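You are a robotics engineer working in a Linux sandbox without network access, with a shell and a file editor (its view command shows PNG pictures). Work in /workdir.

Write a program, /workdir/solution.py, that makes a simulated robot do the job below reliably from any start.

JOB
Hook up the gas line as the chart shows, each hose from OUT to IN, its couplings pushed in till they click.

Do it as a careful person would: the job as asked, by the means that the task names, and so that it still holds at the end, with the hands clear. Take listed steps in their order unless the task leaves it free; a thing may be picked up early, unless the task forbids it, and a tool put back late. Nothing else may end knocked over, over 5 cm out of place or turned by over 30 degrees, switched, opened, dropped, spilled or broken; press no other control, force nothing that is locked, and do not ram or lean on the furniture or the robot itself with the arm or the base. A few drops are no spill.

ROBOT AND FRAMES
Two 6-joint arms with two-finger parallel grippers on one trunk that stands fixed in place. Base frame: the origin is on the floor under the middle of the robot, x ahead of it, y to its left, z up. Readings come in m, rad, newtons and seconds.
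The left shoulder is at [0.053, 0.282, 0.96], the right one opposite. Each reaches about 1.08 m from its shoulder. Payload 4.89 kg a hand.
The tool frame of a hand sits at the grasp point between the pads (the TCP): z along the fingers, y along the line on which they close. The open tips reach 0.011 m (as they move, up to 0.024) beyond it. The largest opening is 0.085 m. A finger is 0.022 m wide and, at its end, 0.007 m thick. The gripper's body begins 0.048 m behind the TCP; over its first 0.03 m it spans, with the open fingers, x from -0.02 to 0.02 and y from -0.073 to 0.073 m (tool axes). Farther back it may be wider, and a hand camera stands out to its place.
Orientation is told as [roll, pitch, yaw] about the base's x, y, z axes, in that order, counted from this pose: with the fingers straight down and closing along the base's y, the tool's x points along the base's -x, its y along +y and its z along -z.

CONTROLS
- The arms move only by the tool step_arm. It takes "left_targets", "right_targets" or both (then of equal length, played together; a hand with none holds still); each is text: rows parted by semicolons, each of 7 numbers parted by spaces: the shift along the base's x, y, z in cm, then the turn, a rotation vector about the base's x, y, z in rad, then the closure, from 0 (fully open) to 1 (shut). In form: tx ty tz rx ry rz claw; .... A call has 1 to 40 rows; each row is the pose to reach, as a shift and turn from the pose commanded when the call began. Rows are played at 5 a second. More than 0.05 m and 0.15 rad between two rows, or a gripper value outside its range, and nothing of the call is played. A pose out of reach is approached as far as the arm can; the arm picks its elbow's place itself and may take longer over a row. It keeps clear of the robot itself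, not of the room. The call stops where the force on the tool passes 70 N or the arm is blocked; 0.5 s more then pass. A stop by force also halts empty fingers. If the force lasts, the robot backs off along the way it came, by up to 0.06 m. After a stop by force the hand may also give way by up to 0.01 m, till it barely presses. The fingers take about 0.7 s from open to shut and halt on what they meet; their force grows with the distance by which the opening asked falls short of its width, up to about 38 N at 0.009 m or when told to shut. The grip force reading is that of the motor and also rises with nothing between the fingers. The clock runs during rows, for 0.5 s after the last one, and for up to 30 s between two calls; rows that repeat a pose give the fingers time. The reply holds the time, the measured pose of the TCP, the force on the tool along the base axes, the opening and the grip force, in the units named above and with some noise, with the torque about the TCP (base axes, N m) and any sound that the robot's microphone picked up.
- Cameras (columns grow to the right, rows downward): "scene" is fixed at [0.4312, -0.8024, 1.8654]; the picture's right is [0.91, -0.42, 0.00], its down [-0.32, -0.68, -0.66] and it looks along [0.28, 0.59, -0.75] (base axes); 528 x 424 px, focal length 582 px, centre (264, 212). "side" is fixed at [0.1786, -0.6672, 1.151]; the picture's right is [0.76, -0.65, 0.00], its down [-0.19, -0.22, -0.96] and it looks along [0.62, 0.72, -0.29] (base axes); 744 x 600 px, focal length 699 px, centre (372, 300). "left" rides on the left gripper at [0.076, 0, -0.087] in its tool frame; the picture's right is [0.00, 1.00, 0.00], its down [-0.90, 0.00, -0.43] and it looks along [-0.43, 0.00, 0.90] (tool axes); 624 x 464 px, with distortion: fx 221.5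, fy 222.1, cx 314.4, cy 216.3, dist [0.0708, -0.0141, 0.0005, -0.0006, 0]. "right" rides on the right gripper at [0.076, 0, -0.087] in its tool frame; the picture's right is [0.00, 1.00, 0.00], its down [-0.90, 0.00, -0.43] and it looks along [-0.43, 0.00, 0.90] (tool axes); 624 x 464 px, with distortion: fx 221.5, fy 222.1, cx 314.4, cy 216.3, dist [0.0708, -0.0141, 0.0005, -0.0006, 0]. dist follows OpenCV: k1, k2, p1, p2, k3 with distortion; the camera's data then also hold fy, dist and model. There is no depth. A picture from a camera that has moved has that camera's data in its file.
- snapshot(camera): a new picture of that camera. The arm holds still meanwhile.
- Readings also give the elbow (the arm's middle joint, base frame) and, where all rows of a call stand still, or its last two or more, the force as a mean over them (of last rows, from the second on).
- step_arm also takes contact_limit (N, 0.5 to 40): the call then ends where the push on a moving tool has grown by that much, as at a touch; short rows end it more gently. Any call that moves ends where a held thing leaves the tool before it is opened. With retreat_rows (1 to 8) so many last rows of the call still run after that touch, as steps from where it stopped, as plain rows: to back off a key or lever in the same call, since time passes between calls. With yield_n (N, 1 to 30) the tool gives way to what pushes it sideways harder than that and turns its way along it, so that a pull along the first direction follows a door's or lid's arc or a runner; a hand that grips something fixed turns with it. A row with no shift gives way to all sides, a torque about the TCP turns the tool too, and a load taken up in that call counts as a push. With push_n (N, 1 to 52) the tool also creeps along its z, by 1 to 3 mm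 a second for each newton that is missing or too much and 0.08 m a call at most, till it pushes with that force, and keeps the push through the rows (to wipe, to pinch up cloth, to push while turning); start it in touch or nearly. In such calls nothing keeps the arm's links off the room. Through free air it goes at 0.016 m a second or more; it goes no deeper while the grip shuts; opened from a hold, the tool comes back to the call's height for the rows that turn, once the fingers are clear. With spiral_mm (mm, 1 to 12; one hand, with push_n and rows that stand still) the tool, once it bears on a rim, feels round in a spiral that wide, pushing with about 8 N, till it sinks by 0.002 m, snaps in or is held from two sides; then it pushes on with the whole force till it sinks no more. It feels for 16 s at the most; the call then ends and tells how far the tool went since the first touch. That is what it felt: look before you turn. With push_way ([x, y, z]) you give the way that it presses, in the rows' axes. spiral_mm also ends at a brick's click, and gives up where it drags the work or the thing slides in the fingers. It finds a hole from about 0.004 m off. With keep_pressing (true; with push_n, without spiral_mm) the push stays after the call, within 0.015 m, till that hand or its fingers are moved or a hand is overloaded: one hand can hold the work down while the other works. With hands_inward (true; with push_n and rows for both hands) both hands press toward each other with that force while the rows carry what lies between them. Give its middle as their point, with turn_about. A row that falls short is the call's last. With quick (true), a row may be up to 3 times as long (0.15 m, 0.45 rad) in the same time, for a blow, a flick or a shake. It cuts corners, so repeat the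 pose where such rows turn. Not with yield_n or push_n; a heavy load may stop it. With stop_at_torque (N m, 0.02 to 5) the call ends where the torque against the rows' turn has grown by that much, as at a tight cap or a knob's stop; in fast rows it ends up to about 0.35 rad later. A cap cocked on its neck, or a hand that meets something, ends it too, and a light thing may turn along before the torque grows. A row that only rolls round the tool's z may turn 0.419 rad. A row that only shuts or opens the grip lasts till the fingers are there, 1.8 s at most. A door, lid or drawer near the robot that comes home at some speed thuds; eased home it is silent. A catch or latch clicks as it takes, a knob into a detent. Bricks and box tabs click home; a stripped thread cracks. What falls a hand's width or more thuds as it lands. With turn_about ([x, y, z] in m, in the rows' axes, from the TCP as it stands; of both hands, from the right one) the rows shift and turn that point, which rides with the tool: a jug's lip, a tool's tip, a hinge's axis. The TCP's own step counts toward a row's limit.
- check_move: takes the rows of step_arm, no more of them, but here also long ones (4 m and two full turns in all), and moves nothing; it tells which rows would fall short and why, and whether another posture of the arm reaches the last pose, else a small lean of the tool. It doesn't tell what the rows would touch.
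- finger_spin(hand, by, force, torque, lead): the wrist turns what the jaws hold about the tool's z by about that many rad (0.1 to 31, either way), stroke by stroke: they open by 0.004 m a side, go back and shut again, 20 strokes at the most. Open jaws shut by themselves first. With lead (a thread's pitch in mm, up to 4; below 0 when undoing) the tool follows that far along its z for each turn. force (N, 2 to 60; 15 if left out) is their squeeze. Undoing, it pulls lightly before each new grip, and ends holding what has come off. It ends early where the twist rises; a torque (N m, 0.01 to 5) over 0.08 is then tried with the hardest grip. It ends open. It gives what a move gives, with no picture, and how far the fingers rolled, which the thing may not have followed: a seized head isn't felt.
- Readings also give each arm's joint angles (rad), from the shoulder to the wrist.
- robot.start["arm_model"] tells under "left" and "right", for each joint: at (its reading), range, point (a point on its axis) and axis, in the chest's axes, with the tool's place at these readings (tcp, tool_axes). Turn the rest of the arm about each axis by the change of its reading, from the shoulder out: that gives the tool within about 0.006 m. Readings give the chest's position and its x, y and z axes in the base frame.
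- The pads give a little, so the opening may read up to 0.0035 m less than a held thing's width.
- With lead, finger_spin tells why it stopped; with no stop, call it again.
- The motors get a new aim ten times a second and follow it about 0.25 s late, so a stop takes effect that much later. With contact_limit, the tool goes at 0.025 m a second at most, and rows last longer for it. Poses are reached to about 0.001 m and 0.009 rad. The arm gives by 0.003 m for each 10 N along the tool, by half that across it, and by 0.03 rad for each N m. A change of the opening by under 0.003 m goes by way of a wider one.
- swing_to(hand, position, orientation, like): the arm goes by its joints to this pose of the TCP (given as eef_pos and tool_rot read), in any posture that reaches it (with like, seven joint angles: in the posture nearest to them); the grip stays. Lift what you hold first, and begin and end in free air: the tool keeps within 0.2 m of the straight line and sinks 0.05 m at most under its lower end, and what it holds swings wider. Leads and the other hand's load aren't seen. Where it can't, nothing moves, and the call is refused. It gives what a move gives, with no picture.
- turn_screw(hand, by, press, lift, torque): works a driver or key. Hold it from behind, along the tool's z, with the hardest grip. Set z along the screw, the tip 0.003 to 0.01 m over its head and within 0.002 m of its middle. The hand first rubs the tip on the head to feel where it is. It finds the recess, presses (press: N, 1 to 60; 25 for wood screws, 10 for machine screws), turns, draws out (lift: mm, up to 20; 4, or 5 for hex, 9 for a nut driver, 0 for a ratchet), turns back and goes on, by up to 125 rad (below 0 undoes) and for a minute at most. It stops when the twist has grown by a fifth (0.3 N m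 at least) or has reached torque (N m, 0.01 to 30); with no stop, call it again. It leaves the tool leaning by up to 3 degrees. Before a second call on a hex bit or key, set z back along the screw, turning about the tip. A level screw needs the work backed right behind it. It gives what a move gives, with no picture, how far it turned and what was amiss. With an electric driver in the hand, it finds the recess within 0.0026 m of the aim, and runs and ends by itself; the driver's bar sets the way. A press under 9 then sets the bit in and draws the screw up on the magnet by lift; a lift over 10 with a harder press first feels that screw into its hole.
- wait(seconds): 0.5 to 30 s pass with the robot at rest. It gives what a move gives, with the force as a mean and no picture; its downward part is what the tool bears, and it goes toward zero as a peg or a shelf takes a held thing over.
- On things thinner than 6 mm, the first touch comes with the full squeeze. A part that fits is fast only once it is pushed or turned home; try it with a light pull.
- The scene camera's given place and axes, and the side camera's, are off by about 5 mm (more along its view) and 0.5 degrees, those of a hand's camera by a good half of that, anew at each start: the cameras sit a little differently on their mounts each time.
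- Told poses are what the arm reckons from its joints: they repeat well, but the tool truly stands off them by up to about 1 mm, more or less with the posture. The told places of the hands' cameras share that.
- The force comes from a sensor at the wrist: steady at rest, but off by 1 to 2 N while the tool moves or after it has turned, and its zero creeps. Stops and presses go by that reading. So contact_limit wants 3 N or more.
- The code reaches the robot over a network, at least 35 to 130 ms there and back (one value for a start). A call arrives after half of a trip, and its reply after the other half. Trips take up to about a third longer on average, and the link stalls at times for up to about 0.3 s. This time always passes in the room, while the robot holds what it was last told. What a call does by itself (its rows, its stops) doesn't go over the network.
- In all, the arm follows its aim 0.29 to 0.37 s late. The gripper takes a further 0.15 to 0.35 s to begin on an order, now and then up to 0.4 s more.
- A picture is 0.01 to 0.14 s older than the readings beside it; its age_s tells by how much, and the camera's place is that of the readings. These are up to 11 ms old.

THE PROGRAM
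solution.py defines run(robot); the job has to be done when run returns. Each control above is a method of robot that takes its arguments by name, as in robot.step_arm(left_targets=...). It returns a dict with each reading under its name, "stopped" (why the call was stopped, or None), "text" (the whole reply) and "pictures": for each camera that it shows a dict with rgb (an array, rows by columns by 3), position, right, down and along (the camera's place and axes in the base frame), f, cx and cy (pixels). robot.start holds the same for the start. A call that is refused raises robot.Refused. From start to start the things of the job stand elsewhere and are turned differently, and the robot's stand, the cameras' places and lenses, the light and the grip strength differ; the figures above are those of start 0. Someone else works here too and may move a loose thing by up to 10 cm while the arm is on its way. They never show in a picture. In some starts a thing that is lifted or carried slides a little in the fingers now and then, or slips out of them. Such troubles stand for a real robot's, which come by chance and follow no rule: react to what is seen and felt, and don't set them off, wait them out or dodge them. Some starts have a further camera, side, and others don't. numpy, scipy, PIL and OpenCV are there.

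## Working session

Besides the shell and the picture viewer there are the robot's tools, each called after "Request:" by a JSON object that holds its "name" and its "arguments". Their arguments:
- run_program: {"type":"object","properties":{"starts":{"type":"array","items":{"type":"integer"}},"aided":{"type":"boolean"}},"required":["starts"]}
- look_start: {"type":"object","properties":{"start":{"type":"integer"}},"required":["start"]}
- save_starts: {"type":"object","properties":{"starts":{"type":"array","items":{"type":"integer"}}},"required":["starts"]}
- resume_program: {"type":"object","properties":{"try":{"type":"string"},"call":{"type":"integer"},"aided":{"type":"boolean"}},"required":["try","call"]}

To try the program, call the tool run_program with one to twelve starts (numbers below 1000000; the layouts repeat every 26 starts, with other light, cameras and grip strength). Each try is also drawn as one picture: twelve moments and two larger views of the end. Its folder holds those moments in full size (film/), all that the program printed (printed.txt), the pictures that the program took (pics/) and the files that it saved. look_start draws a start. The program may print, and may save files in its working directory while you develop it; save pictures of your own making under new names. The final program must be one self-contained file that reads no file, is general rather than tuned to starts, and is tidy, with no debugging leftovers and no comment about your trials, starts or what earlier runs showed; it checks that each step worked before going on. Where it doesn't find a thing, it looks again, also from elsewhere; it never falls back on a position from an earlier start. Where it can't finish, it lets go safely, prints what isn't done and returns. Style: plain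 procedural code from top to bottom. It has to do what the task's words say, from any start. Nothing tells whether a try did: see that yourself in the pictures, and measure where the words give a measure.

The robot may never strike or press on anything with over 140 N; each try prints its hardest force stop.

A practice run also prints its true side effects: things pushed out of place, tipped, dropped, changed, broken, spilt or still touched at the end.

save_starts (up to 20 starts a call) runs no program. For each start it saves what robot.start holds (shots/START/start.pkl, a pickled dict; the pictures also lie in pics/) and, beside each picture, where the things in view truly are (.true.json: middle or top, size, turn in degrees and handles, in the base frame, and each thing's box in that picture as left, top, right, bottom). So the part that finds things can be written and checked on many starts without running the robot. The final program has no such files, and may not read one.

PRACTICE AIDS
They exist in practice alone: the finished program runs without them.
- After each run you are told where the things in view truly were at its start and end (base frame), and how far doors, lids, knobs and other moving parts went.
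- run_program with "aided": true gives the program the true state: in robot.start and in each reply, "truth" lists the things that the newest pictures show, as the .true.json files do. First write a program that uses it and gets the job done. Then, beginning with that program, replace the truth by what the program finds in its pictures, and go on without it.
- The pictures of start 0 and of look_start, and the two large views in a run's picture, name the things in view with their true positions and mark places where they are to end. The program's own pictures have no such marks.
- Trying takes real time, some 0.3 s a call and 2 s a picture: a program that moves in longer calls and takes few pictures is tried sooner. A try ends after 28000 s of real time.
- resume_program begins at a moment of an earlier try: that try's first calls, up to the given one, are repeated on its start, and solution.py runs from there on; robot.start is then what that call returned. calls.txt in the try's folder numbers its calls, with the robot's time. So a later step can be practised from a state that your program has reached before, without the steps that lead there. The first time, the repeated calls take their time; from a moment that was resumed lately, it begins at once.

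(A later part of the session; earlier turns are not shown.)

```bash
cd /workdir && ls && cat mk.sh && wc -l src/*.py solution.py && cat src/10_head.py src/20_cam.py
```

```text
__pycache__
dev
mk.sh
old
pics
runs
shots
solution.py
src
start0
v
#!/bin/bash
cd /workdir
if [ "$1" = final ]; then cat src/*.py > solution.py; else cat src/*.py dev/debug.py > solution.py; fi
python3 -m py_compile solution.py && wc -l solution.py
    76 src/10_head.py
    97 src/20_cam.py
   160 src/30_ports.py
   252 src/40_hoses.py
   196 src/50_arms.py
   267 src/60_plan.py
   150 src/70_act.py
  1271 solution.py
  2469 total
"""Hook up the gas line: read the chart, then plug each hose into the OUT and IN ports that it shows.

Lengths are in metres. Once the ports are found, all places are in the rig's frame: from the bench under the
middle of the row of ports, x into the units, y to the left, z up. A hand's pose is (x, y, z, yaw, lean).
A coupling is told by its tail (where the tube enters it) and its axis (toward the nose).
"""
import itertools
import re

import cv2
import numpy as np
from scipy.optimize import least_squares
from scipy.spatial.transform import Rotation

HANDS = ("left", "right")
SIDE = {"left": 1.0, "right": -1.0}
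INWARD, UP = np.array([1.0, 0.0, 0.0]), np.array([0.0, 0.0, 1.0])

# Hose and coupling; places on a coupling are counted from its tail.
TUBE_LENGTH, TUBE_RADIUS, BEND_RADIUS = 0.40, 0.003, 0.048
SLEEVE_FROM, SLEEVE_TO, NOSE_TIP, SLEEVE_RADIUS = 0.008, 0.038, 0.052, 0.008
GRIP_AT = 0.020

# Units, their ports and the bench.
RING_RADIUS, BORE_RADIUS, PORT_HEIGHT = 0.012, 0.004, 0.042
UNIT_WIDTH, UNIT_DEPTH, UNIT_HEIGHT, VESSEL_TOP = 0.088, 0.10, 0.071, 0.20
BENCH_FRONT = -0.30

# Half of the part of a hand camera's picture in which its fingers show, in pixels from the centre.
FINGER_ZONE = np.array([(0, 135), (55, 135), (55, 12), (135, 12), (185, 75), (330, 100), (330, 260), (0, 260)])

# Tracing: cell size of the search volume, what a cell counts that no view shows, and the step along the tube.
CELL, UNSEEN, TRACE_STEP = np.array([0.002, 0.002, 0.004]), 0.3, 0.01

# The score of a clearly seen coupling, the worst cost accepted for a hose, and by how much it must beat any other.
CLEAR_SCORE, WORST_TRACE, SURE_MARGIN = 0.55, 45.0, 6.0

# The gripper: tool axes at zero yaw and lean, its fingers, the openings and the lean it works with.
DOWN = np.diag([-1.0, 1.0, -1.0])
FINGERTIP, FINGER_WIDTH, FINGER_THICKNESS = 0.0235, 0.022, 0.008
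OPENING, SLEEVE_GAP, TUBE_GAP = 0.085, 0.028, 0.019
LEAN = 0.3

# Boxes round the nearly shut hand, in tool axes: middle x, half x, half y, z from, z to.
HAND_BOXES = [(0, 0.011, 0.026, -0.015, 0.023), (0, 0.018, 0.034, -0.025, -0.015), (0, 0.02, 0.056, -0.05, -0.025),
              (0, 0.02, 0.07, -0.10, -0.05), (0, 0.04, 0.044, -0.18, -0.07), (0.085, 0.025, 0.025, -0.125, -0.075),
              (0, 0.06, 0.06, -0.30, -0.18)]
HAND_POINTS = np.array([point for x, dx, dy, z0, z1 in HAND_BOXES for point in itertools.product(
    np.linspace(x - dx, x + dx, 3), np.linspace(-dy, dy, 9), np.linspace(z0, z1, 3))])

# Heights of the hand over the bench: for the close look, carrying a hose, travelling empty, and hoisting a hose.
HOVER, CARRY, TRAVEL, HOIST = 0.10, 0.10, 0.23, 0.355

# A hoisted hose is drawn along the row for a stretch, and lowered when the hand is some lead short of the port.
HOIST_X, HOIST_STRETCH, HOIST_LEADS = -0.11, 0.19, (0.02, 0.06, 0.10)

# Its other end then lies so far behind and beside the place from which it was lowered.
HANGS_BEHIND, HANGS_BESIDE = 0.07, 0.09

# How near and far a loose end lies at rest beside its hose's plugged end.
TRAILING = (0.08, 0.215)

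# How far from its port a nose starts, how far a held coupling hangs low, and how far the hand rises as it pushes.
STANDOFF, SAG, PUSH_RISE = 0.010, 0.001, 0.0016

# Where hoses are carried past the ports, what an extra move of a hose counts in planning, and when to give up.
LANE, SHIFT_TROUBLE, MOST_ROUNDS = -0.06, 3.0, 36

# Poses of the left hand, mirrored for the right one. The first is in the base frame, the others in the rig's.
FRONT_VIEW = np.array([0.63, 0.16, 1.03, 0.0, 1.08])
PORT_VIEWS = np.array([[-0.11, 0.21, 0.135, -0.4, 0.6], [-0.09, 0.165, 0.125, 0.45, 0.35],
                       [-0.10, 0.16, 0.24, 0.0, -0.1]])
BENCH_VIEWS = np.array([[-0.04, 0.16, 0.28, 0.0, -0.15], [-0.08, 0.45, 0.245, 1.57, -0.1]])
VIEW_SHIFTS = np.array([[0, 0, 0, 0, 0], [-0.06, 0.05, 0.02, 0, 0], [0.02, 0.09, -0.02, -0.2, 0],
                        [-0.10, 0.01, 0.06, 0.2, 0]])


# ---------------------------------------------------------------- geometry and cameras

def unit(v):
    v = np.asarray(v, float)
    return v / np.maximum(np.linalg.norm(v, axis=-1, keepdims=True), 1e-12)


def heading(yaw, pitch=0.0):
    """The unit vector with this bearing and rise."""
    yaw, pitch = np.broadcast_arrays(yaw, pitch)
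    return np.stack([np.cos(yaw) * np.cos(pitch), np.sin(yaw) * np.cos(pitch), np.sin(pitch)], -1)


def bearing(v):
    return np.arctan2(v[..., 1], v[..., 0])


def wrap(angle):
    return (angle + np.pi) % (2 * np.pi) - np.pi


def mounted(view, mount):
    """The view with its camera shifted and turned (in its own axes) by the mounting error."""
    return dict(view, place=view["place"] + mount[:3] @ view["axes"],
                axes=Rotation.from_rotvec(mount[3:]).as_matrix() @ view["axes"])


def project(view, points):
    """Pixel columns and rows of points; off the picture for what lies behind the camera."""
    u, v, depth = np.moveaxis((np.asarray(points) - view["place"]) @ (view["lens"] @ view["axes"]).T, -1, 0)
    ahead, depth = depth > 0.01, np.maximum(depth, 0.01)
    return np.where(ahead, u / depth, -99.0), np.where(ahead, v / depth, -99.0)


def rays(view, pixels):
    pixels = np.reshape(pixels, (-1, 2))
    return unit(np.c_[pixels, np.ones(len(pixels))] @ np.linalg.inv(view["lens"]).T @ view["axes"])


def sample(view, image, points, outside=0.0):
    """Values of an image of this view at the places where the points show."""
    u, v = project(view, points)
    count, width = u.size, 4096
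    maps = np.zeros((2, -(-count // width) * width), np.float32)
    maps[0, :count], maps[1, :count] = u.ravel(), v.ravel()
    values = cv2.remap(image, maps[0].reshape(-1, width), maps[1].reshape(-1, width), cv2.INTER_LINEAR,
                       borderValue=(outside,) * 4)
    return values.reshape((-1,) + image.shape[2:])[:count].reshape(u.shape + image.shape[2:])


def grid(centre, across, upward, half_width, half_height, step):
    """Points of an upright patch, laid out like a picture of it."""
    columns = np.arange(-round(half_width / step), round(half_width / step) + 1) * step
    rows = np.arange(round(half_height / step), -round(half_height / step) - 1, -1) * step
    return centre + columns[None, :, None] * across + rows[:, None, None] * upward


def meet(origins, directions):
    """The point nearest to all these rays."""
    normals = [np.eye(3) - np.outer(d, d) for d in directions]
    return np.linalg.solve(sum(normals), sum(n @ o for n, o in zip(normals, origins)))


def peaks(score, reach, least):
    """Rows and columns of the local maxima, best first."""
    top = cv2.dilate(score, np.ones((2 * reach + 1,) * 2, np.uint8))
    found = np.argwhere((score >= top) & (score > least))
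    return found[np.argsort(-score[tuple(found.T)])]


def make_view(picture, hand):
    """A hand camera's picture without distortion, balanced so that the room's grey is 1, and its feature maps."""
    lens = np.array([[picture["f"], 0, picture["cx"]], [0, picture.get("fy", picture["f"]), picture["cy"]], [0, 0, 1]])
    height, width = picture["rgb"].shape[:2]
    u, v = cv2.initUndistortRectifyMap(lens, np.array(picture.get("dist", np.zeros(5)), float), None, lens,
                                       (width, height), cv2.CV_32FC1)
    rgb = cv2.remap(picture["rgb"], u, v, cv2.INTER_CUBIC, borderMode=cv2.BORDER_REPLICATE).astype(np.float32) + 4
    upper = rgb[:height // 2]
    rgb /= 3 * np.median((upper / upper.sum(2, keepdims=True)).reshape(-1, 3), 0) * np.median(upper)

    zone = np.zeros((height, width), np.uint8)
    for side in (1, -1):
        cv2.fillPoly(zone, [np.int32(FINGER_ZONE * [side, 1] + lens[:2, 2])], 1)
    dark = cv2.morphologyEx(np.uint8(cv2.blur(rgb.max(2), (3, 3)) < 0.45) & zone, cv2.MORPH_OPEN, np.ones((5, 5)))
    fingers = cv2.dilate(dark, cv2.getStructuringElement(cv2.MORPH_ELLIPSE, (21, 21)))
    beyond = (u < 2) | (u > width - 3) | (v < 2) | (v > height - 3)

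    red, green, blue = np.moveaxis(cv2.GaussianBlur(rgb, (0, 0), 0.5), 2, 0)
    hue = (red - green) / np.maximum(red - blue, 1e-3)
    warmth = (red - blue) / (red + green + blue)
    creamy = np.clip(cv2.GaussianBlur(np.clip(warmth, -0.03, 0.04), (0, 0), 0.7), -0.005, 0.02)
    return {"hand": hand, "lens": lens, "place": np.array(picture["position"], float),
            "axes": np.array([picture["right"], picture["down"], picture["along"]], float),
            "rgb": rgb, "hidden": np.float32(fingers | beyond),
            "amber": np.clip((warmth - 0.04) / 0.27, 0, 1) * np.clip((0.29 - abs(hue - 0.56)) / 0.1, 0, 1),
            "pale": np.log(np.minimum(np.minimum(red, green), 1.1 * blue)) + 12 * creamy}
```

```bash
cd /workdir && cat src/50_arms.py src/60_plan.py
```

```text
# ---------------------------------------------------------------- moving and looking

def tool_axes(yaw, lean):
    """The axes (as columns) of a tool that points down, its fingertips leaning toward the bearing yaw."""
    return Rotation.from_euler("yz", [-lean, yaw]).as_matrix() @ DOWN


def measured(rig, hand):
    """The tool's pose as last read, and its axes."""
    reading = rig["reading"]
    axes = rig["axes"] @ Rotation.from_euler("xyz", reading[hand + "_tool_rot"]).as_matrix() @ DOWN
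    angles = reading[hand + "_joint angles"]
    rough_yaw = SIDE[hand] * (angles[-1] - angles[0])
    yaw = rough_yaw + wrap(bearing(axes[:, 1]) - np.pi / 2 - rough_yaw)
    lean = np.arctan2(axes[:, 2] @ heading(yaw), -axes[2, 2])
    return np.r_[rig["axes"] @ (reading[hand + "_eef_pos"] - rig["origin"]), yaw, lean], axes


def changed(pose, **values):
    return np.array([values.get(name, old) for name, old in zip(("x", "y", "z", "yaw", "lean"), pose)])


def between(poses, step, turn):
    """The way through these poses in steps no longer than given, without the first pose."""
    way = []
    for a, b in zip(poses, poses[1:]):
        count = int(max(np.linalg.norm(b[:3] - a[:3]) / step, np.linalg.norm(b[3:] - a[3:]) / turn)) + 1
        way += list(np.linspace(a, b, count + 1)[1:])
    return way


def closure(gap):
    return np.interp(gap, [0.0, 0.025, 0.0345, 0.059, OPENING], [1.0, 0.7, 0.6, 0.3, 0.0])


def rows(rig, hand, poses, gap):
    """The rows that take the hand through these poses, with its fingers this far apart."""
    start, axes = measured(rig, hand)
    table, turn = [], np.zeros(3)
    for pose in poses:
        short = Rotation.from_matrix(tool_axes(*pose[3:]) @ axes.T).as_rotvec()
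        long = short - 2 * np.pi * unit(short)
        turn = short if np.linalg.norm(short - turn) <= np.linalg.norm(long - turn) else long
        table.append(np.r_[100 * (pose[:3] - start[:3]) @ rig["axes"], turn @ rig["axes"], closure(gap)])
    return table


def still(gap, count):
    return [np.r_[np.zeros(6), closure(gap)]] * count


def targets(tables):
    return {hand + "_targets": "; ".join(" ".join(f"{value:.5f}" for value in row) for row in table)
            for hand, table in tables.items()}


def listen(rig, reply):
    """Keep the sounds that a reply tells of, and hand it on."""
    for line in reply["text"].splitlines():
        if line.startswith("heard"):
            rig["heard"] += re.findall("snap|pop", line)
    return reply


def play(rig, tables, **options):
    """One call of step_arm; says whether it ran to its end."""
    rig["reading"] = listen(rig, rig["robot"].step_arm(**targets(tables), **options))
    return not rig["reading"]["stopped"]


def move(rig, paths, gap, step=0.045, **options):
    """Take each hand along its path; says whether all arrived."""
    ways = {hand: between([measured(rig, hand)[0], *path], step, 0.14) for hand, path in paths.items()}
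    count = max(map(len, ways.values()))
    ways = {hand: way + way[-1:] * (count + 1 - len(way)) for hand, way in ways.items()}
    while count >= 0:
        turned = np.max([np.abs(np.array(way)[:, 3] - measured(rig, hand)[0][3]) for hand, way in ways.items()], 0)
        length = min(40, np.argmax(np.r_[turned, np.inf] > 2.9))
        if not play(rig, {hand: rows(rig, hand, way[:length], gap) for hand, way in ways.items()}, **options):
            return False
        ways, count = {hand: way[length:] for hand, way in ways.items()}, count - length
    return all(np.all(np.abs(measured(rig, hand)[0] - path[-1]) < [0.004] * 3 + [0.04] * 2)
               for hand, path in paths.items())


def set_fingers(rig, hand, gap):
    """Open or shut the fingers where they are; gives the opening that results."""
    play(rig, {hand: still(gap, 5)})
    return rig["reading"][hand + "_width"]


def in_reach(rig, hand, path):
    way = between([measured(rig, hand)[0], *path], 0.3, 1.0)
    reply = listen(rig, rig["robot"].check_move(**targets({hand: rows(rig, hand, way, OPENING)})))
    return "fall short" not in reply["text"]


def in_rig_frame(rig, view):
    view = mounted(view, rig["mounts"][view["hand"]])
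    return dict(view, place=rig["axes"] @ (view["place"] - rig["origin"]), axes=view["axes"] @ rig["axes"].T)


def look(rig, hand):
    reply = listen(rig, rig["robot"].snapshot(camera=hand))
    return in_rig_frame(rig, make_view(reply["pictures"][hand], hand))


def look_from(rig, poses, offset=(0.0, 0.0, 0.0)):
    """Both hands' views from these poses of the left hand and their mirror images."""
    views = []
    for pose in poses:
        paths = {hand: [pose * [1, SIDE[hand], 1, SIDE[hand], 1] + np.r_[offset, 0, 0]] for hand in HANDS}
        move(rig, paths, OPENING) or move(rig, paths, OPENING)
        views += [look(rig, hand) for hand in HANDS]
    return views


def study_rig(rig):
    """Find the ports, set the rig's frame and the cameras' mounts by them, and read the chart."""
    for shift in VIEW_SHIFTS:
        views = look_from(rig, [FRONT_VIEW + shift * [1, 1, 1, 1, -1]])
        places = first_ports(views)
        if places is None:
            continue
        views += look_from(rig, PORT_VIEWS + shift / 3, places.mean(0) - PORT_HEIGHT * UP)
        mounts, places, error = calibrate(views, places)
        views = [mounted(view, mounts[view["hand"]]) for view in views]
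        units = read_units(views, places) if error < 0.5 else None
        chart = units and read_chart(views[:2], units, places)
        if not chart:
            continue
        inward, across = row_axes(places)
        origin, axes = places.mean(0) - PORT_HEIGHT * UP, np.array([inward, -across, UP])
        ports, tiles = (places - origin) @ axes.T, (chart[1] - origin) @ axes.T
        middles = [np.mean([ports[u[label], 1] for label in ("IN", "OUT") if label in u]) for u in units]
        right, left = min(middles) - UNIT_WIDTH / 2, max(middles) + UNIT_WIDTH / 2
        solids = [((0, right, 0), (UNIT_DEPTH, left, UNIT_HEIGHT)),
                  ((0.018, right + 0.012, 0), (UNIT_DEPTH, left - 0.012, VESSEL_TOP)),
                  (tiles.min(0) * [1, 1, 0] - [0.04, 0.07, 0], tiles.max(0) + [0.06, 0.07, 0.12])]
        rig.update(origin=origin, axes=axes, mounts=mounts, ports=ports, links=chart[0], row=(right, left), solids=solids)
        return True
    return False


def read_bench(rig, views):
    """The hoses that these views show, from the couplings seated in ports and the loose ones."""
    known = [seated(rig, port) for port in sorted(rig["latched"])]
    volume = amber_volume(rig, views)
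    return find_hoses(rig, volume, known + find_couplings(rig, views, volume, known))


def is_sure(hose):
    return hose["margin"] > SURE_MARGIN


def loose_ends(hose):
    return [end for end in hose["ends"] if end["port"] is None]


def looks_seated(rig, views, port):
    """Whether the port shows a coupling home in it; None if no view shows the port."""
    coupling = seated(rig, port)
    if not views_of(rig, views, coupling):
        return None
    return bool(fit_coupling(rig, views, coupling, [0.001, 0.001, 0, 0.02, 0], (0.003,))["score"] > 0.25)


def unfinished(rig):
    return [link for link in rig["links"] if not set(link) <= rig["latched"]]


def count_open(hoses):
    """How many hoses with a loose end are made out for sure."""
    return sum(is_sure(hose) and bool(loose_ends(hose)) for hose in hoses)


def survey(rig, first_shift):
    """Look over the bench, and again from elsewhere till all is made out; gives the hoses of the best look.

    A latched port counts as open again if it looks empty in every look, or in one after a coupling was heard to pop.
    """
    looks, doubted = [], set(rig["latched"])
    for number, shift in enumerate(np.roll(VIEW_SHIFTS, -first_shift, 0)[:3]):
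        views, popped = look_from(rig, BENCH_VIEWS + shift), "pop" in rig["heard"]
        seen = {port: looks_seated(rig, views, port) for port in doubted}
        empty = {port for port in doubted if seen[port] is False}
        if empty and (popped or number == 2):
            rig["latched"] -= empty
            looks, empty = [], set()
        doubted = empty | {port for port in doubted if seen[port] is None and popped}
        looks.append(read_bench(rig, views))
        if not doubted and count_open(looks[-1]) >= len(unfinished(rig)):
            break
    rig["heard"] = []
    return max(reversed(looks), key=count_open)

# ---------------------------------------------------------------- planning

def grasp_pose(point, yaw, radius):
    """The pose that holds a sleeve or tube lying at this point, with the fingertips just over the bench."""
    lean = LEAN if radius == SLEEVE_RADIUS else 0.0
    depth = FINGERTIP + (FINGER_WIDTH / 2 * np.sin(lean) + 0.001 - radius) / np.cos(lean)
    return np.r_[point - depth * tool_axes(yaw, lean)[:, 2], yaw, lean]


def clearance(rig, pose):
    """How far the hand at this pose keeps from the units, the chart and the seated couplings."""
    boxes = rig["solids"] + [((-SLEEVE_TO, y - SLEEVE_RADIUS, 0), (0, y + SLEEVE_RADIUS, z + SLEEVE_RADIUS))
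                             for _, y, z in rig["ports"][sorted(rig["latched"])]]
    low, high = np.array(boxes, float).transpose(1, 0, 2)
    points = (pose[:3] + HAND_POINTS @ tool_axes(*pose[3:]).T)[:, None]
    return np.linalg.norm(np.maximum(np.maximum(low - points, points - high), 0), axis=2).min()


def beads(hose):
    """Points along a hose, couplings included, as rows of x, y, z, radius and length from its first tail."""
    path = hose["path"]
    lengths = np.arange(2 * len(path) - 1) * TRACE_STEP / 2
    tube = np.transpose([np.interp(lengths, lengths[::2], values) for values in path.T])
    parts = [np.c_[tube, np.full(len(tube), TUBE_RADIUS), lengths]]
    along = np.linspace(SLEEVE_FROM + 0.004, NOSE_TIP - 0.008, 6)
    for end, lengths in zip(hose["ends"], (-along, TUBE_LENGTH + along)):
        parts.append(np.c_[end["tail"] + np.outer(along, end["axis"]), np.full(6, SLEEVE_RADIUS), lengths])
    return np.vstack(parts)


def surroundings(hoses, hose, length, own_from=0.06):
    """The beads of the other hoses, and of this one beyond some length from a place on it."""
    own = beads(hose)
    return np.vstack([own[np.abs(own[:, 4] - length) > own_from]] + [beads(h) for h in hoses if h is not hose])


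def room(point, yaw, radius, others):
    """How far other beads keep from the fingers that take hold here, and from the coupling if it is one."""
    along, across = (others[:, :2] - point[:2]) @ heading(yaw)[:2], (others[:, :2] - point[:2]) @ heading(yaw + np.pi / 2)[:2]
    sleeve = radius == SLEEVE_RADIUS
    boxes = [(along + sleeve * np.tan(LEAN) * others[:, 2], FINGER_WIDTH / 2,
              (SLEEVE_GAP if sleeve else TUBE_GAP) / 2 + FINGER_THICKNESS)]
    if sleeve:
        boxes.append((along + GRIP_AT - NOSE_TIP / 2, NOSE_TIP / 2, radius))
    gaps = [np.maximum(np.abs(ahead) - length, np.abs(across) - width) for ahead, length, width in boxes]
    return np.min(gaps - others[:, 3], initial=1.0)


def length_at(hose, end):
    return -GRIP_AT if end is hose["ends"][0] else TUBE_LENGTH + GRIP_AT


def loop_of(rig, port):
    """The beads of the hose between this port and its partner, as it will roughly lie."""
    start, end = seated(rig, port)["tail"], seated(rig, partner_of(rig, port))["tail"]
    share = np.linspace(0, 1, 80)
    depth = 0.58 * np.sqrt(max(TUBE_LENGTH ** 2 - (end[1] - start[1]) ** 2, 0.01))
    return np.c_[start[0] - 3 * depth * share * (1 - share), start[1] + (end[1] - start[1]) * share ** 2 * (3 - 2 * share),
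                 np.zeros(80), np.full(80, TUBE_RADIUS)]


def list_steps(rig, hoses):
    """The pluggings that could come next, as (hose, end, port).

    Loose hoses go to the open links in their order from left to right, each the way round that it is bent.
    """
    side = rig["ports"][:, 1]

    def misfit(match):
        return sum((h["path"][:, 1].mean() - side[list(link)].mean()) ** 2 - is_sure(h) for h, link in match)

    steps = [(hose, end, partner_of(rig, other["port"])) for hose in hoses
             for end, other in itertools.permutations(hose["ends"]) if end["port"] is None and other["port"] is not None]
    loose = sorted((hose for hose in hoses if len(loose_ends(hose)) == 2), key=lambda hose: hose["path"][:, 1].mean())
    unused = sorted((link for link in rig["links"] if not set(link) & rig["latched"]), key=lambda link: side[list(link)].mean())
    size = min(len(loose), len(unused))
    matches = [list(zip(some, links)) for some in itertools.combinations(loose, size)
               for links in itertools.combinations(unused, size)]
    for hose, link in min(matches, key=misfit):
        turning = np.sum(wrap(np.diff(bearing(np.diff(hose["path"], axis=0)))))
        ports = sorted(link, key=lambda port: -side[port] * np.sign(turning))
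        steps += [(hose, end, port) for end, port in zip(hose["ends"], ports)]
    return steps


def toward_partner(rig, port):
    return np.sign(rig["ports"][partner_of(rig, port), 1] - rig["ports"][port, 1])


def best_hoist(rig, hoses, hose, port):
    """How crowded it is where a hoisted hose's other end will lie, and the stretch (y from, y to) that is best for it."""
    y, toward = rig["ports"][port, 1], toward_partner(rig, port)
    others = surroundings(hoses, hose, 0.0, np.inf)
    places = []
    for lead in HOIST_LEADS:
        spots = np.array([(HOIST_X - HANGS_BEHIND + dx, y + toward * (lead + HANGS_BESIDE)) for dx in (-0.02, 0.0, 0.02)])
        gaps = np.min(np.linalg.norm(others[:, None, :2] - spots, axis=2), 0, initial=1.0)
        places.append((3 * np.clip(1.4 - gaps / 0.05, 0, 1).mean() + lead, (y + toward * (lead + HOIST_STRETCH), y + toward * lead)))
    return min(places)


def trouble(rig, hoses, hose, end, port):
    """How much a plugging would hinder the later ones; a hose that is begun comes before all others."""
    cost = 0.7 * rig["setbacks"].count(port) + 10 * (not is_sure(hose))
    if partner_of(rig, port) in rig["latched"]:
        return cost - 8
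    loop = loop_of(rig, port)
    for other in (h for h in hoses if h is not hose and loose_ends(h)):
        points = beads(other)[:, :2]
        cost += 3 * np.all((points > loop[:, :2].min(0) - 0.015) & (points < loop[:, :2].max(0) + [1, 0.015]), 1).mean()
        buried = [np.clip(1.3 - room(grip_point(e), bearing(e["axis"]), SLEEVE_RADIUS, loop) / 0.015, 0, 1)
                  for e in loose_ends(other) if clearance(rig, pose_at(handle_at(other, e))) > 0.005]
        cost += 2 * min(buried, default=0.0) + sum(buried)
    astray = toward_partner(rig, port) * (rig["ports"][port, 1] - hose["path"][:, 1].mean())
    return cost + 8 * max(astray, 0) + best_hoist(rig, hoses, hose, port)[0]


def way_to_grasp(grasp):
    return [changed(grasp, z=TRAVEL), changed(grasp, z=HOVER + max(grasp[2] - 0.03, 0)), grasp]


def way_between(start, goal, height, lane):
    """Up, out to a lane in front of the units, along it and down on the goal."""
    out = min(start[0], lane, -0.13 if abs(start[3]) > 1.6 else lane)
    return [changed(start, z=height), changed(start, x=out, z=height), changed(goal, x=min(goal[0], lane), z=height),
            changed(goal, z=height), goal]


def port_pose(rig, port, grasp, handle, standoff):
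    """The pose that holds a coupling level, its nose this far from the port, given the pose it was grasped with."""
    lean = grasp[4] - np.arcsin(handle["end"]["axis"][2])
    held = (handle["point"] - grasp[:3]) @ tool_axes(*grasp[3:])
    place = rig["ports"][port] - (NOSE_TIP - GRIP_AT + standoff) * INWARD + SAG * UP
    return np.r_[place - tool_axes(0.0, lean) @ held, 0.0, lean]


def way_to_port(grasp, handle, goal, stretch):
    """From a grasp to a pose at a port, first out of any port that the nose is in.

    With a stretch, the hose is hoisted and drawn along it. That frees it of the others and lays its other end on top.
    """
    nose = handle["point"] + (NOSE_TIP - GRIP_AT) * handle["end"]["axis"]
    start = changed(grasp, x=grasp[0] - (nose[0] + 0.008) * (0 < nose[0] < 0.02 and nose[2] > 0.03))
    if stretch is None:
        return [start] + way_between(start, goal, CARRY, LANE)
    return [start, changed(start, z=CARRY), changed(start, x=HOIST_X, z=HOIST),
            *[changed(goal, x=HOIST_X, y=y, z=HOIST) for y in stretch],
            changed(goal, x=HOIST_X, z=CARRY), changed(goal, z=CARRY), goal]


def hands_for(y):
    return sorted(HANDS, key=lambda hand: -SIDE[hand] * y)


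def handle_at(hose, end):
    """A place to take hold: its point, the hand's yaw, its radius, its length along the hose, and its coupling."""
    return {"point": grip_point(end), "yaw": bearing(end["axis"]), "radius": SLEEVE_RADIUS,
            "length": length_at(hose, end), "end": end}


def pose_at(handle):
    return grasp_pose(handle["point"], handle["yaw"], handle["radius"])


def room_at(hoses, hose, handle):
    return room(handle["point"], handle["yaw"], handle["radius"], surroundings(hoses, hose, handle["length"]))


def is_free(rig, hoses, hose, handle):
    """Whether the fingers can take hold here without meeting anything else."""
    return (handle["point"][0] > BENCH_FRONT and room_at(hoses, hose, handle) > 0
            and clearance(rig, pose_at(handle)) > 0.005)


def plan_plugging(rig, hoses, hose, end, port):
    """A hand that can take this coupling cleanly and bring it to the port, its handle, and its stretch; or None."""
    handle = handle_at(hose, end)
    if not is_sure(hose) or not is_free(rig, hoses, hose, handle):
        return None
    stretch = None if partner_of(rig, port) in rig["latched"] else best_hoist(rig, hoses, hose, port)[1]
    yaws = [yaw for yaw in (handle["yaw"], handle["yaw"] - np.sign(handle["yaw"]) * 2 * np.pi) if abs(yaw) < 3.9]
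    for hand, yaw in itertools.product(hands_for(handle["point"][1] + rig["ports"][port, 1]), yaws):
        grasp = pose_at(dict(handle, yaw=yaw))
        home = port_pose(rig, port, grasp, handle, -0.025)
        if in_reach(rig, hand, way_to_grasp(grasp) + way_to_port(grasp, handle, home, stretch) + [changed(home, z=TRAVEL)]):
            return {"hand": hand, "handle": dict(handle, yaw=yaw), "port": port, "stretch": stretch}
    return None


def list_handles(rig, hoses, hose, end):
    """The free places on a hose, nearest to this end first, each with the yaw nearer to zero."""
    handles = [handle_at(hose, e) for e in hose["ends"] if e["port"] is None and e["score"] > 0.5]
    fixed = [length_at(hose, e) for e in hose["ends"] if e["port"] is not None]
    path = hose["path"]
    for k in range(2, len(path) - 2):
        if hose["shown"][k] and path[k, 2] < 0.016 and all(abs(k * TRACE_STEP - length) > 0.15 for length in fixed):
            handles.append({"point": changed(path[k], z=TUBE_RADIUS), "yaw": bearing(path[k + 2] - path[k - 2]),
                            "radius": TUBE_RADIUS, "length": k * TRACE_STEP, "end": None})
    handles = [dict(handle, yaw=wrap(2 * handle["yaw"]) / 2) for handle in handles]
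    return sorted((handle for handle in handles if is_free(rig, hoses, hose, handle)),
                  key=lambda handle: abs(handle["length"] - length_at(hose, end)))


def list_spots(rig, hoses, hose, end, port, handle):
    """Poses at which to lay the handle down so that the end comes free, best first."""
    wanted = handle_at(hose, end)
    wanted["point"][0] = max(wanted["point"][0], BENCH_FRONT - 0.10)
    apart = abs(handle["length"] - wanted["length"])
    fixed = next((e for e in hose["ends"] if e["port"] is not None), None)
    others = surroundings(hoses, hose, wanted["length"], TUBE_LENGTH - 0.15 if fixed else 1.0)
    pull = 6.0 * is_free(rig, hoses, hose, wanted)
    turns = {0.0} | {np.clip(-wanted["yaw"], -most, most) for most in (0.8, 1.6) if apart < 0.08}
    spots = []
    for dx, dy, turn in itertools.product(np.arange(-9, 9) * 0.025, np.arange(-8, 9) * 0.025, turns):
        laid = dict(handle, point=changed(handle["point"], z=handle["radius"]) + [dx, dy, 0], yaw=handle["yaw"] + turn)
        point = laid["point"] + Rotation.from_euler("z", turn).apply(wanted["point"] - handle["point"])
        yaw, shift = wanted["yaw"] + turn, np.hypot(dx, dy)
        if shift < 0.03 + 0.1 * apart or min(point[0], laid["point"][0]) < BENCH_FRONT + 0.04:
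            continue
        cost = 2 * shift + 0.3 * abs(yaw) + pull * np.linalg.norm(point - rig["ports"][port] + 0.12 * INWARD)
        cost += 5 * max(point[0] - LANE, 0)
        if fixed:
            if np.linalg.norm(laid["point"] - fixed["tail"]) > 0.7 * abs(handle["length"] - length_at(hose, fixed)):
                continue
            beside = abs(point[1] - fixed["tail"][1])
            cost += 30 * abs(beside - np.clip(beside, *TRAILING))
        if clearance(rig, pose_at(laid)) < 0.01:
            continue
        cost += 3 * np.clip(1 - room(point, yaw, SLEEVE_RADIUS, others) / 0.02, 0, 1.5)
        cost += 4 * max(1 - clearance(rig, grasp_pose(point, yaw, SLEEVE_RADIUS)) / (0.03 + 0.15 * apart), 0)
        cost += 0.5 * (room(laid["point"], laid["yaw"], laid["radius"], others) < 0)
        spots.append((cost, pose_at(laid)))
    return [pose for _, pose in sorted(spots, key=lambda spot: spot[0])]


def plan_shift(rig, hoses, hose, end, port):
    """A hand, a handle and a way that lay this end where it can be taken; or None."""
    handles = list_handles(rig, hoses, hose, end)
    skipped = 3 * rig["setbacks"].count(port) % max(len(handles), 1)
    for handle in (handles[skipped:] + handles[:skipped])[::4][:5]:
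        grasp = pose_at(handle)
        hands = [hand for hand in hands_for(grasp[1]) if in_reach(rig, hand, way_to_grasp(grasp))]
        if not hands:
            continue
        drawn = grasp + np.r_[0.005 * UP, 0, 0]
        if room_at(hoses, hose, handle_at(hose, end)) < 0:
            way = heading(handle["yaw"])
            back = drawn + np.r_[0.04 * way * np.sign(way @ (handle["point"] - grip_point(end))), 0, 0]
            drawn = back if clearance(rig, back) > 0.005 else drawn
        for spot, hand in itertools.product(list_spots(rig, hoses, hose, end, port, handle)[:24:3], hands):
            way = [drawn] + way_between(drawn, spot, CARRY - 0.015, LANE - 0.01)
            if in_reach(rig, hand, way_to_grasp(grasp) + way):
                return {"hand": hand, "handle": handle, "port": port, "way": way}
    return None


def choose(rig, hoses):
    """The plan for the best thing to do next: a plugging, or a shift (with a way) that makes one possible."""
    options = [(trouble(rig, hoses, *step) + extra, planner, step) for step in list_steps(rig, hoses)
               for planner, extra in ((plan_plugging, 0.0), (plan_shift, SHIFT_TROUBLE))]
    for _, planner, step in sorted(options, key=lambda option: option[0]):
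        plan = planner(rig, hoses, *step)
        if plan:
            return plan
    return None
```

```bash
cd /workdir && cat src/70_act.py; cat dev/debug.py; cat dev/judge.py dev/landing.py
```

```text
# ---------------------------------------------------------------- handling

def look_closer(rig, hand, handle):
    """The handle as the hand sees it from just above, or None if it is no longer there."""
    view, point, end = look(rig, hand), handle["point"], handle["end"]
    if end is None:
        across = heading(handle["yaw"] + np.pi / 2)
        amber = sample(view, view["amber"], grid(point, across, heading(handle["yaw"]), 0.008, 0.006, 0.001)).mean(0)
        if amber.max() < 0.6:
            return None
        return dict(handle, point=point + across * np.average(np.linspace(-0.008, 0.008, 17), weights=amber ** 2))
    if point[2] < 2 * SLEEVE_RADIUS:  # it rests on the bench: flat, or on its sleeve's front edge
        dip = -end["axis"][2] * (end["axis"][2] < -0.07)
        axis = heading(bearing(end["axis"]), -dip)
        end = dict(end, axis=axis, tail=changed(point, z=SLEEVE_RADIUS + (SLEEVE_TO - GRIP_AT) * dip) - GRIP_AT * axis)
    fit = fit_coupling(rig, [view], end, [0.004, 0.004, 0, 0.1, 0])
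    if fit["score"] < 0.3 or np.linalg.norm(grip_point(fit) - point) > 0.012:
        return None
    return dict(handle, point=grip_point(fit), yaw=handle["yaw"] + wrap(bearing(fit["axis"]) - bearing(end["axis"])), end=fit)


def gap_for(handle):
    return SLEEVE_GAP if handle["end"] else TUBE_GAP


def holds(rig, hand, handle):
    return abs(rig["reading"][hand + "_width"] + 0.0005 - 2 * handle["radius"]) < 0.003


def set_down(rig, hand, pose, gap):
    """Go down on a pose, feeling for anything in the way; says whether nothing was."""
    here = measured(rig, hand)[0]
    if here[2] > pose[2] + 0.04:
        move(rig, {hand: [changed(pose, z=here[2]), changed(pose, z=pose[2] + 0.035)]}, gap, step=0.03)
    if move(rig, {hand: [pose]}, gap, step=0.005, contact_limit=8):
        return True
    here = measured(rig, hand)[0]
    move(rig, {hand: [changed(here, z=here[2] + 0.002)]}, gap)
    return False


def take(rig, hand, planned):
    """Look at a handle again and grasp it; gives it as it was found and the hand's pose on it, or None."""
    gap, (high, hover, _) = gap_for(planned), way_to_grasp(pose_at(planned))
    handle = None
    for way in ([high, hover], [changed(hover, x=hover[0] - 0.04, z=hover[2] + 0.03)]):
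        if handle is None and move(rig, {hand: way}, gap):
            handle = look_closer(rig, hand, planned)
    if handle is None or clearance(rig, pose_at(handle)) < 0.002:
        return None
    low = changed(handle["point"], z=max(handle["point"][2] - 0.003, handle["radius"]))
    set_down(rig, hand, pose_at(dict(handle, point=low)), gap)
    if measured(rig, hand)[0][2] > pose_at(handle)[2] + 0.003:
        return None
    set_fingers(rig, hand, 0.0)
    return (handle, measured(rig, hand)[0]) if holds(rig, hand, handle) else None


def push_home(rig, hand, reach_mm):
    """Feel the nose into the port and push; says whether it clicked."""
    if rig["heard"][-1:] != ["snap"]:
        play(rig, {hand: still(0.0, 2)}, push_n=22, push_way=rig["axes"][0].tolist(), spiral_mm=reach_mm)
    return rig["heard"][-1:] == ["snap"]


def plug(rig, hand, port, handle, grasp, stretch):
    """Carry the held coupling to the port and latch it; if that fails, lay it down again.

    A nose that goes in and wedges is aslant, by as much as the hand had to rise or sink to find the bore.
    """
    ready = port_pose(rig, port, grasp, handle, STANDOFF)
    arrived = move(rig, {hand: way_to_port(grasp, handle, ready, stretch)[:-1]}, 0.0, step=0.025)
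    for reach_mm in (7, 9, 11):
        if not (arrived and holds(rig, hand, handle) and move(rig, {hand: [ready]}, 0.0, step=0.005, contact_limit=12)):
            break
        if push_home(rig, hand, reach_mm):
            rig["latched"].add(port)
            return True
        here = measured(rig, hand)[0]
        arrived = move(rig, {hand: [changed(here, x=ready[0], lean=ready[4])]}, 0.0, step=0.004)
        if here[0] > ready[0] + STANDOFF + 0.003:
            slant = np.clip((here[2] - ready[2] - PUSH_RISE) / (NOSE_TIP - GRIP_AT), -0.2, 0.2)
            handle = dict(handle, end={"axis": heading(0.0, np.arcsin(handle["end"]["axis"][2]) - slant)})
            ready = port_pose(rig, port, grasp, handle, STANDOFF)
    if rig["reading"][hand + "_width"] > 0.003:
        here = measured(rig, hand)[0]
        clear = changed(here, x=min(here[0], ready[0] - 0.01))
        spot = grasp_pose(changed(handle["point"], x=min(handle["point"][0], -0.08), z=SLEEVE_RADIUS), grasp[3], SLEEVE_RADIUS)
        if move(rig, {hand: [clear] + way_between(clear, spot, CARRY, LANE)[:-1]}, 0.0, step=0.025):
            set_down(rig, hand, spot, 0.0)
    return False


def shift_hose(rig, hand, handle, way):
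    """Carry the held part of a hose along a way and lay it down at its end."""
    carried = move(rig, {hand: way[:-1]}, 0.0, step=0.02) and holds(rig, hand, handle)
    if carried:
        set_down(rig, hand, changed(way[-1], z=way[-1][2] + 0.002), 0.0)
    return carried


def withdraw(rig, hand, gap):
    """Let go and rise straight up."""
    if rig["reading"][hand + "_width"] < gap - 0.003:
        set_fingers(rig, hand, gap)
    here = measured(rig, hand)[0]
    move(rig, {hand: [changed(here, z=max(here[2], TRAVEL))]}, gap, step=0.035)


def hook_up(rig):
    """Survey the bench and do the best next thing, round after round, till all links are made."""
    idle = 0
    for _ in range(MOST_ROUNDS):
        hoses = survey(rig, idle)
        if not unfinished(rig):
            return
        plan = choose(rig, hoses)
        if plan is None:
            idle += 1
            if idle == len(VIEW_SHIFTS):
                return
            continue
        hand, port, idle = plan["hand"], plan["port"], 0
        held = take(rig, hand, plan["handle"])
        if held and "way" in plan:
            shift_hose(rig, hand, held[0], plan["way"])
        elif held:
            plug(rig, hand, port, *held, plan["stretch"])
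        withdraw(rig, hand, gap_for(plan["handle"]))
        if port not in rig["latched"]:
            rig["setbacks"].append(port)


def run(robot):
    rig = {"robot": robot, "reading": robot.start, "heard": [], "latched": set(), "setbacks": [],
           "origin": np.zeros(3), "axes": np.eye(3), "mounts": {hand: np.zeros(6) for hand in HANDS}}
    if not study_rig(rig):
        print("Not done: the ports or the chart could not be made out, so no hose is plugged in.")
        return
    try:
        hook_up(rig)
    except robot.Refused as refusal:
        print("A move was refused:", refusal)
        for hand in HANDS:
            withdraw(rig, hand, SLEEVE_GAP)
    for out_port, in_port in unfinished(rig):
        print(f"Not done: the hose from port {out_port + 1} (OUT) to port {in_port + 1} (IN), counted from the left.")
    if not unfinished(rig):
        print("The gas line is hooked up as the chart shows.")


# ======== development hooks
import pickle, time as _time
_LOG = []
def _r(a, n=3):
    return np.round(np.asarray(a, float), n).tolist()
def _say(rig, *a):
    print('%.0f' % rig['reading']['time'], *a, file=open('log.txt', 'a'))
def _state(rig):
    return pickle.loads(pickle.dumps({k: v for k, v in rig.items() if k not in ('robot', 'reading', 'raw')}))
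_look = look
def look(rig, hand):
    reply = listen(rig, rig["robot"].snapshot(camera=hand))
    pic = reply["pictures"][hand]
    rig.setdefault('raw', []).append((hand, pic, reply.get('truth')))
    return in_rig_frame(rig, make_view(pic, hand))
def _keep(rig, kind, count, **kw):
    _LOG.append(1)
    pickle.dump(dict(kind=kind, time=rig['reading']['time'], rig=_state(rig), raw=rig['raw'][-count:], **kw), open('d%02d_%s.pkl' % (len(_LOG), kind), 'wb'))
_read_bench = read_bench
def read_bench(rig, views):
    hoses = _read_bench(rig, views)
    _keep(rig, 'survey', len(views), hoses=hoses)
    _say(rig, 'd%d' % len(_LOG), 'survey', sorted(rig['latched']), ' '.join('<%s c%.0f m%.0f>' % (' '.join(str(e['port']) if e['port'] is not None else '(%.0f,%.0f,%.0f|%.1f|%.1f)' % (*(grip_point(e) * 1000), bearing(e['axis']), e['score']) for e in h['ends']), h['cost'], h['margin']) for h in hoses if any(e['port'] is None for e in h['ends']) or h['cost'] > 25))
    return hoses
_choose = choose
def choose(rig, hoses):
    plan = _choose(rig, hoses)
    _say(rig, '  plan', plan and (plan['port'], plan['hand'], _r(plan['handle']['point']), _r(plan['handle']['yaw'], 2), plan['handle']['radius'], 'SHIFT %s' % _r(plan['way'][-1]) if 'way' in plan else 'plug %s' % (plan['stretch'] and round(float(plan['stretch'][1] - rig['ports'][plan['port'], 1]), 2))), [(s[2], round(float(trouble(rig, hoses, *s)), 1)) for s in list_steps(rig, hoses)])
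    return plan
_look_closer = look_closer
def look_closer(rig, hand, handle):
    new = _look_closer(rig, hand, handle)
    _keep(rig, 'close', 1, handle=handle, new=new)
    _say(rig, '  d%d close' % len(_LOG), new and (_r(1000 * (new['point'] - handle['point']), 1), _r(new['point'][2] * 1000, 1), new['end'] and (_r(new['end']['axis'][2], 2), _r(new['end']['score'], 2))))
    return new
_play = play
def play(rig, tables, **options):
    ok = _play(rig, tables, **options)
    notes = [l for l in rig['reading']['text'].splitlines() if l.startswith(('heard', 'stopped')) or 'first touch' in l or 'short' in l]
    if len(tables) == 1 and len(list(tables.values())[0]) == 3 and not options:
        rig['pulled'] = rig['reading'][list(tables)[0] + '_wrist_force'][0]
    if notes or 'push_n' in options:
        h = list(tables)[0]
        _say(rig, '    ', list(options), _r(measured(rig, h)[0]), _r(rig['reading'][h + '_wrist_force'], 1), rig['reading'][h + '_width'], [n.replace('; the commanded pose is now the measured one', '').replace('it sank and bears again, or is held from two sides', 'sank')[-90:] for n in notes])
    return ok
def _wrap(name):
    f = globals()[name]
    def g(rig, hand, *a, **k):
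        out = f(rig, hand, *a, **k)
        if not out or name == 'push_home':
            _say(rig, '  ', name, bool(out), _r(measured(rig, hand)[0]), _r(rig['reading'][hand + '_wrist_force'], 1), rig['reading'][hand + '_width'])
        return out
    globals()[name] = g
for _n in ('take', 'push_home', 'plug', 'shift_hose', 'set_down'):
    _wrap(_n)
_move = move
def move(rig, paths, gap, **k):
    ok = _move(rig, paths, gap, **k)
    if not ok and not rig['reading']['stopped']:
        _say(rig, '    missed', {h: _r(measured(rig, h)[0] - p[-1]) for h, p in paths.items()})
    return ok

_in_reach = in_reach
def in_reach(rig, hand, path):
    ok = _in_reach(rig, hand, path)
    if not ok:
        way = between([measured(rig, hand)[0], *path], 0.3, 1.0)
        t = rig["robot"].check_move(**targets({hand: rows(rig, hand, way, OPENING)}))["text"]
        m = re.search(r'row (\d+)', t[t.find('fall short') - 40:] if t.find('fall short') > 40 else t)
        _say(rig, '    unreach', hand, _r(path[2], 2), m and _r(way[min(int(m.group(1)), len(way)) - 1], 2), t[t.find('fall short') + 10:][:110].replace('\n', ' '))
    return ok
# judge.py run-prefix...: short account of each try from its log
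import sys,glob,re,os
for a in sys.argv[1:]:
    for d in sorted(glob.glob('runs/'+a+'*'),key=lambda d:int(d.split('start')[1])):
        if not os.path.exists(d+'/log.txt'): continue
        L=open(d+'/log.txt').read().splitlines()
        c=lambda k:sum(k in l for l in L)
        seq=''.join((('s' if 'SHIFT' in l else ' ')+re.search(r'plan \((\d)',l).group(1) if 'plan (' in l else ' ?' if 'plan None' in l else '!t' if 'take False' in l else '!p' if 'plug False' in l else '!h' if 'push_home False' in l else '!s' if 'shift_hose False' in l else '*POP' if 'pop' in l else '') for l in L).replace('s',' s').replace('! s','!s')
        print(os.path.basename(d),L[-1].split()[0]+'s','surveys',c('survey'),'|',seq,'|',open(d+'/printed.txt').read().strip().splitlines()[-1:][0][:40] if open(d+'/printed.txt').read().strip() else '')
import sys,glob,re
Y=[245,154,106,38,-10,-101,-191,-239]; P={0:3,3:0,4:1,1:4,2:6,6:2,7:5,5:7}
out=[]
for a in sys.argv[1:]:
  for d in sorted(glob.glob('runs/'+a+'*')):
    L=open(d+'/log.txt').read().splitlines()
    for i,l in enumerate(L):
        m=re.search(r"plan \((\d), '(\w+)', \[(.*?)\], (\S+), 0.008, 'plug (-?[\d.]+)'",l)
        if not m: continue
        p=int(m.group(1)); t=1 if Y[P[p]]>Y[p] else -1
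        for l2 in L[i+1:]:
            if 'plan ' in l2: break
            m2=re.search(r'<(?:%d )?\((-?\d+),(-?\d+),(-?\d+)\|(\S+?)\|(\S+?)\)(?: %d)? c(\d+)'%(p,p),l2) if 'survey' in l2 else None
            m2=[x for x in re.finditer(r'<(%d )?\((-?\d+),(-?\d+),(-?\d+)\|(\S+?)\|(\S+?)\)( %d)? c(\d+)'%(p,p),l2) if x.group(1) or x.group(7)]
            if m2:
                g=m2[0].groups(); out.append((p,'%s lead %s: x %s beside %d z %s yaw %.1f sc %s c%s'%(d[14:],m.group(5),g[1],t*(int(g[2])-Y[p]),g[3],t*float(g[4]),g[5],g[7]))); break
for p,s in sorted(out): print(p,s)
```

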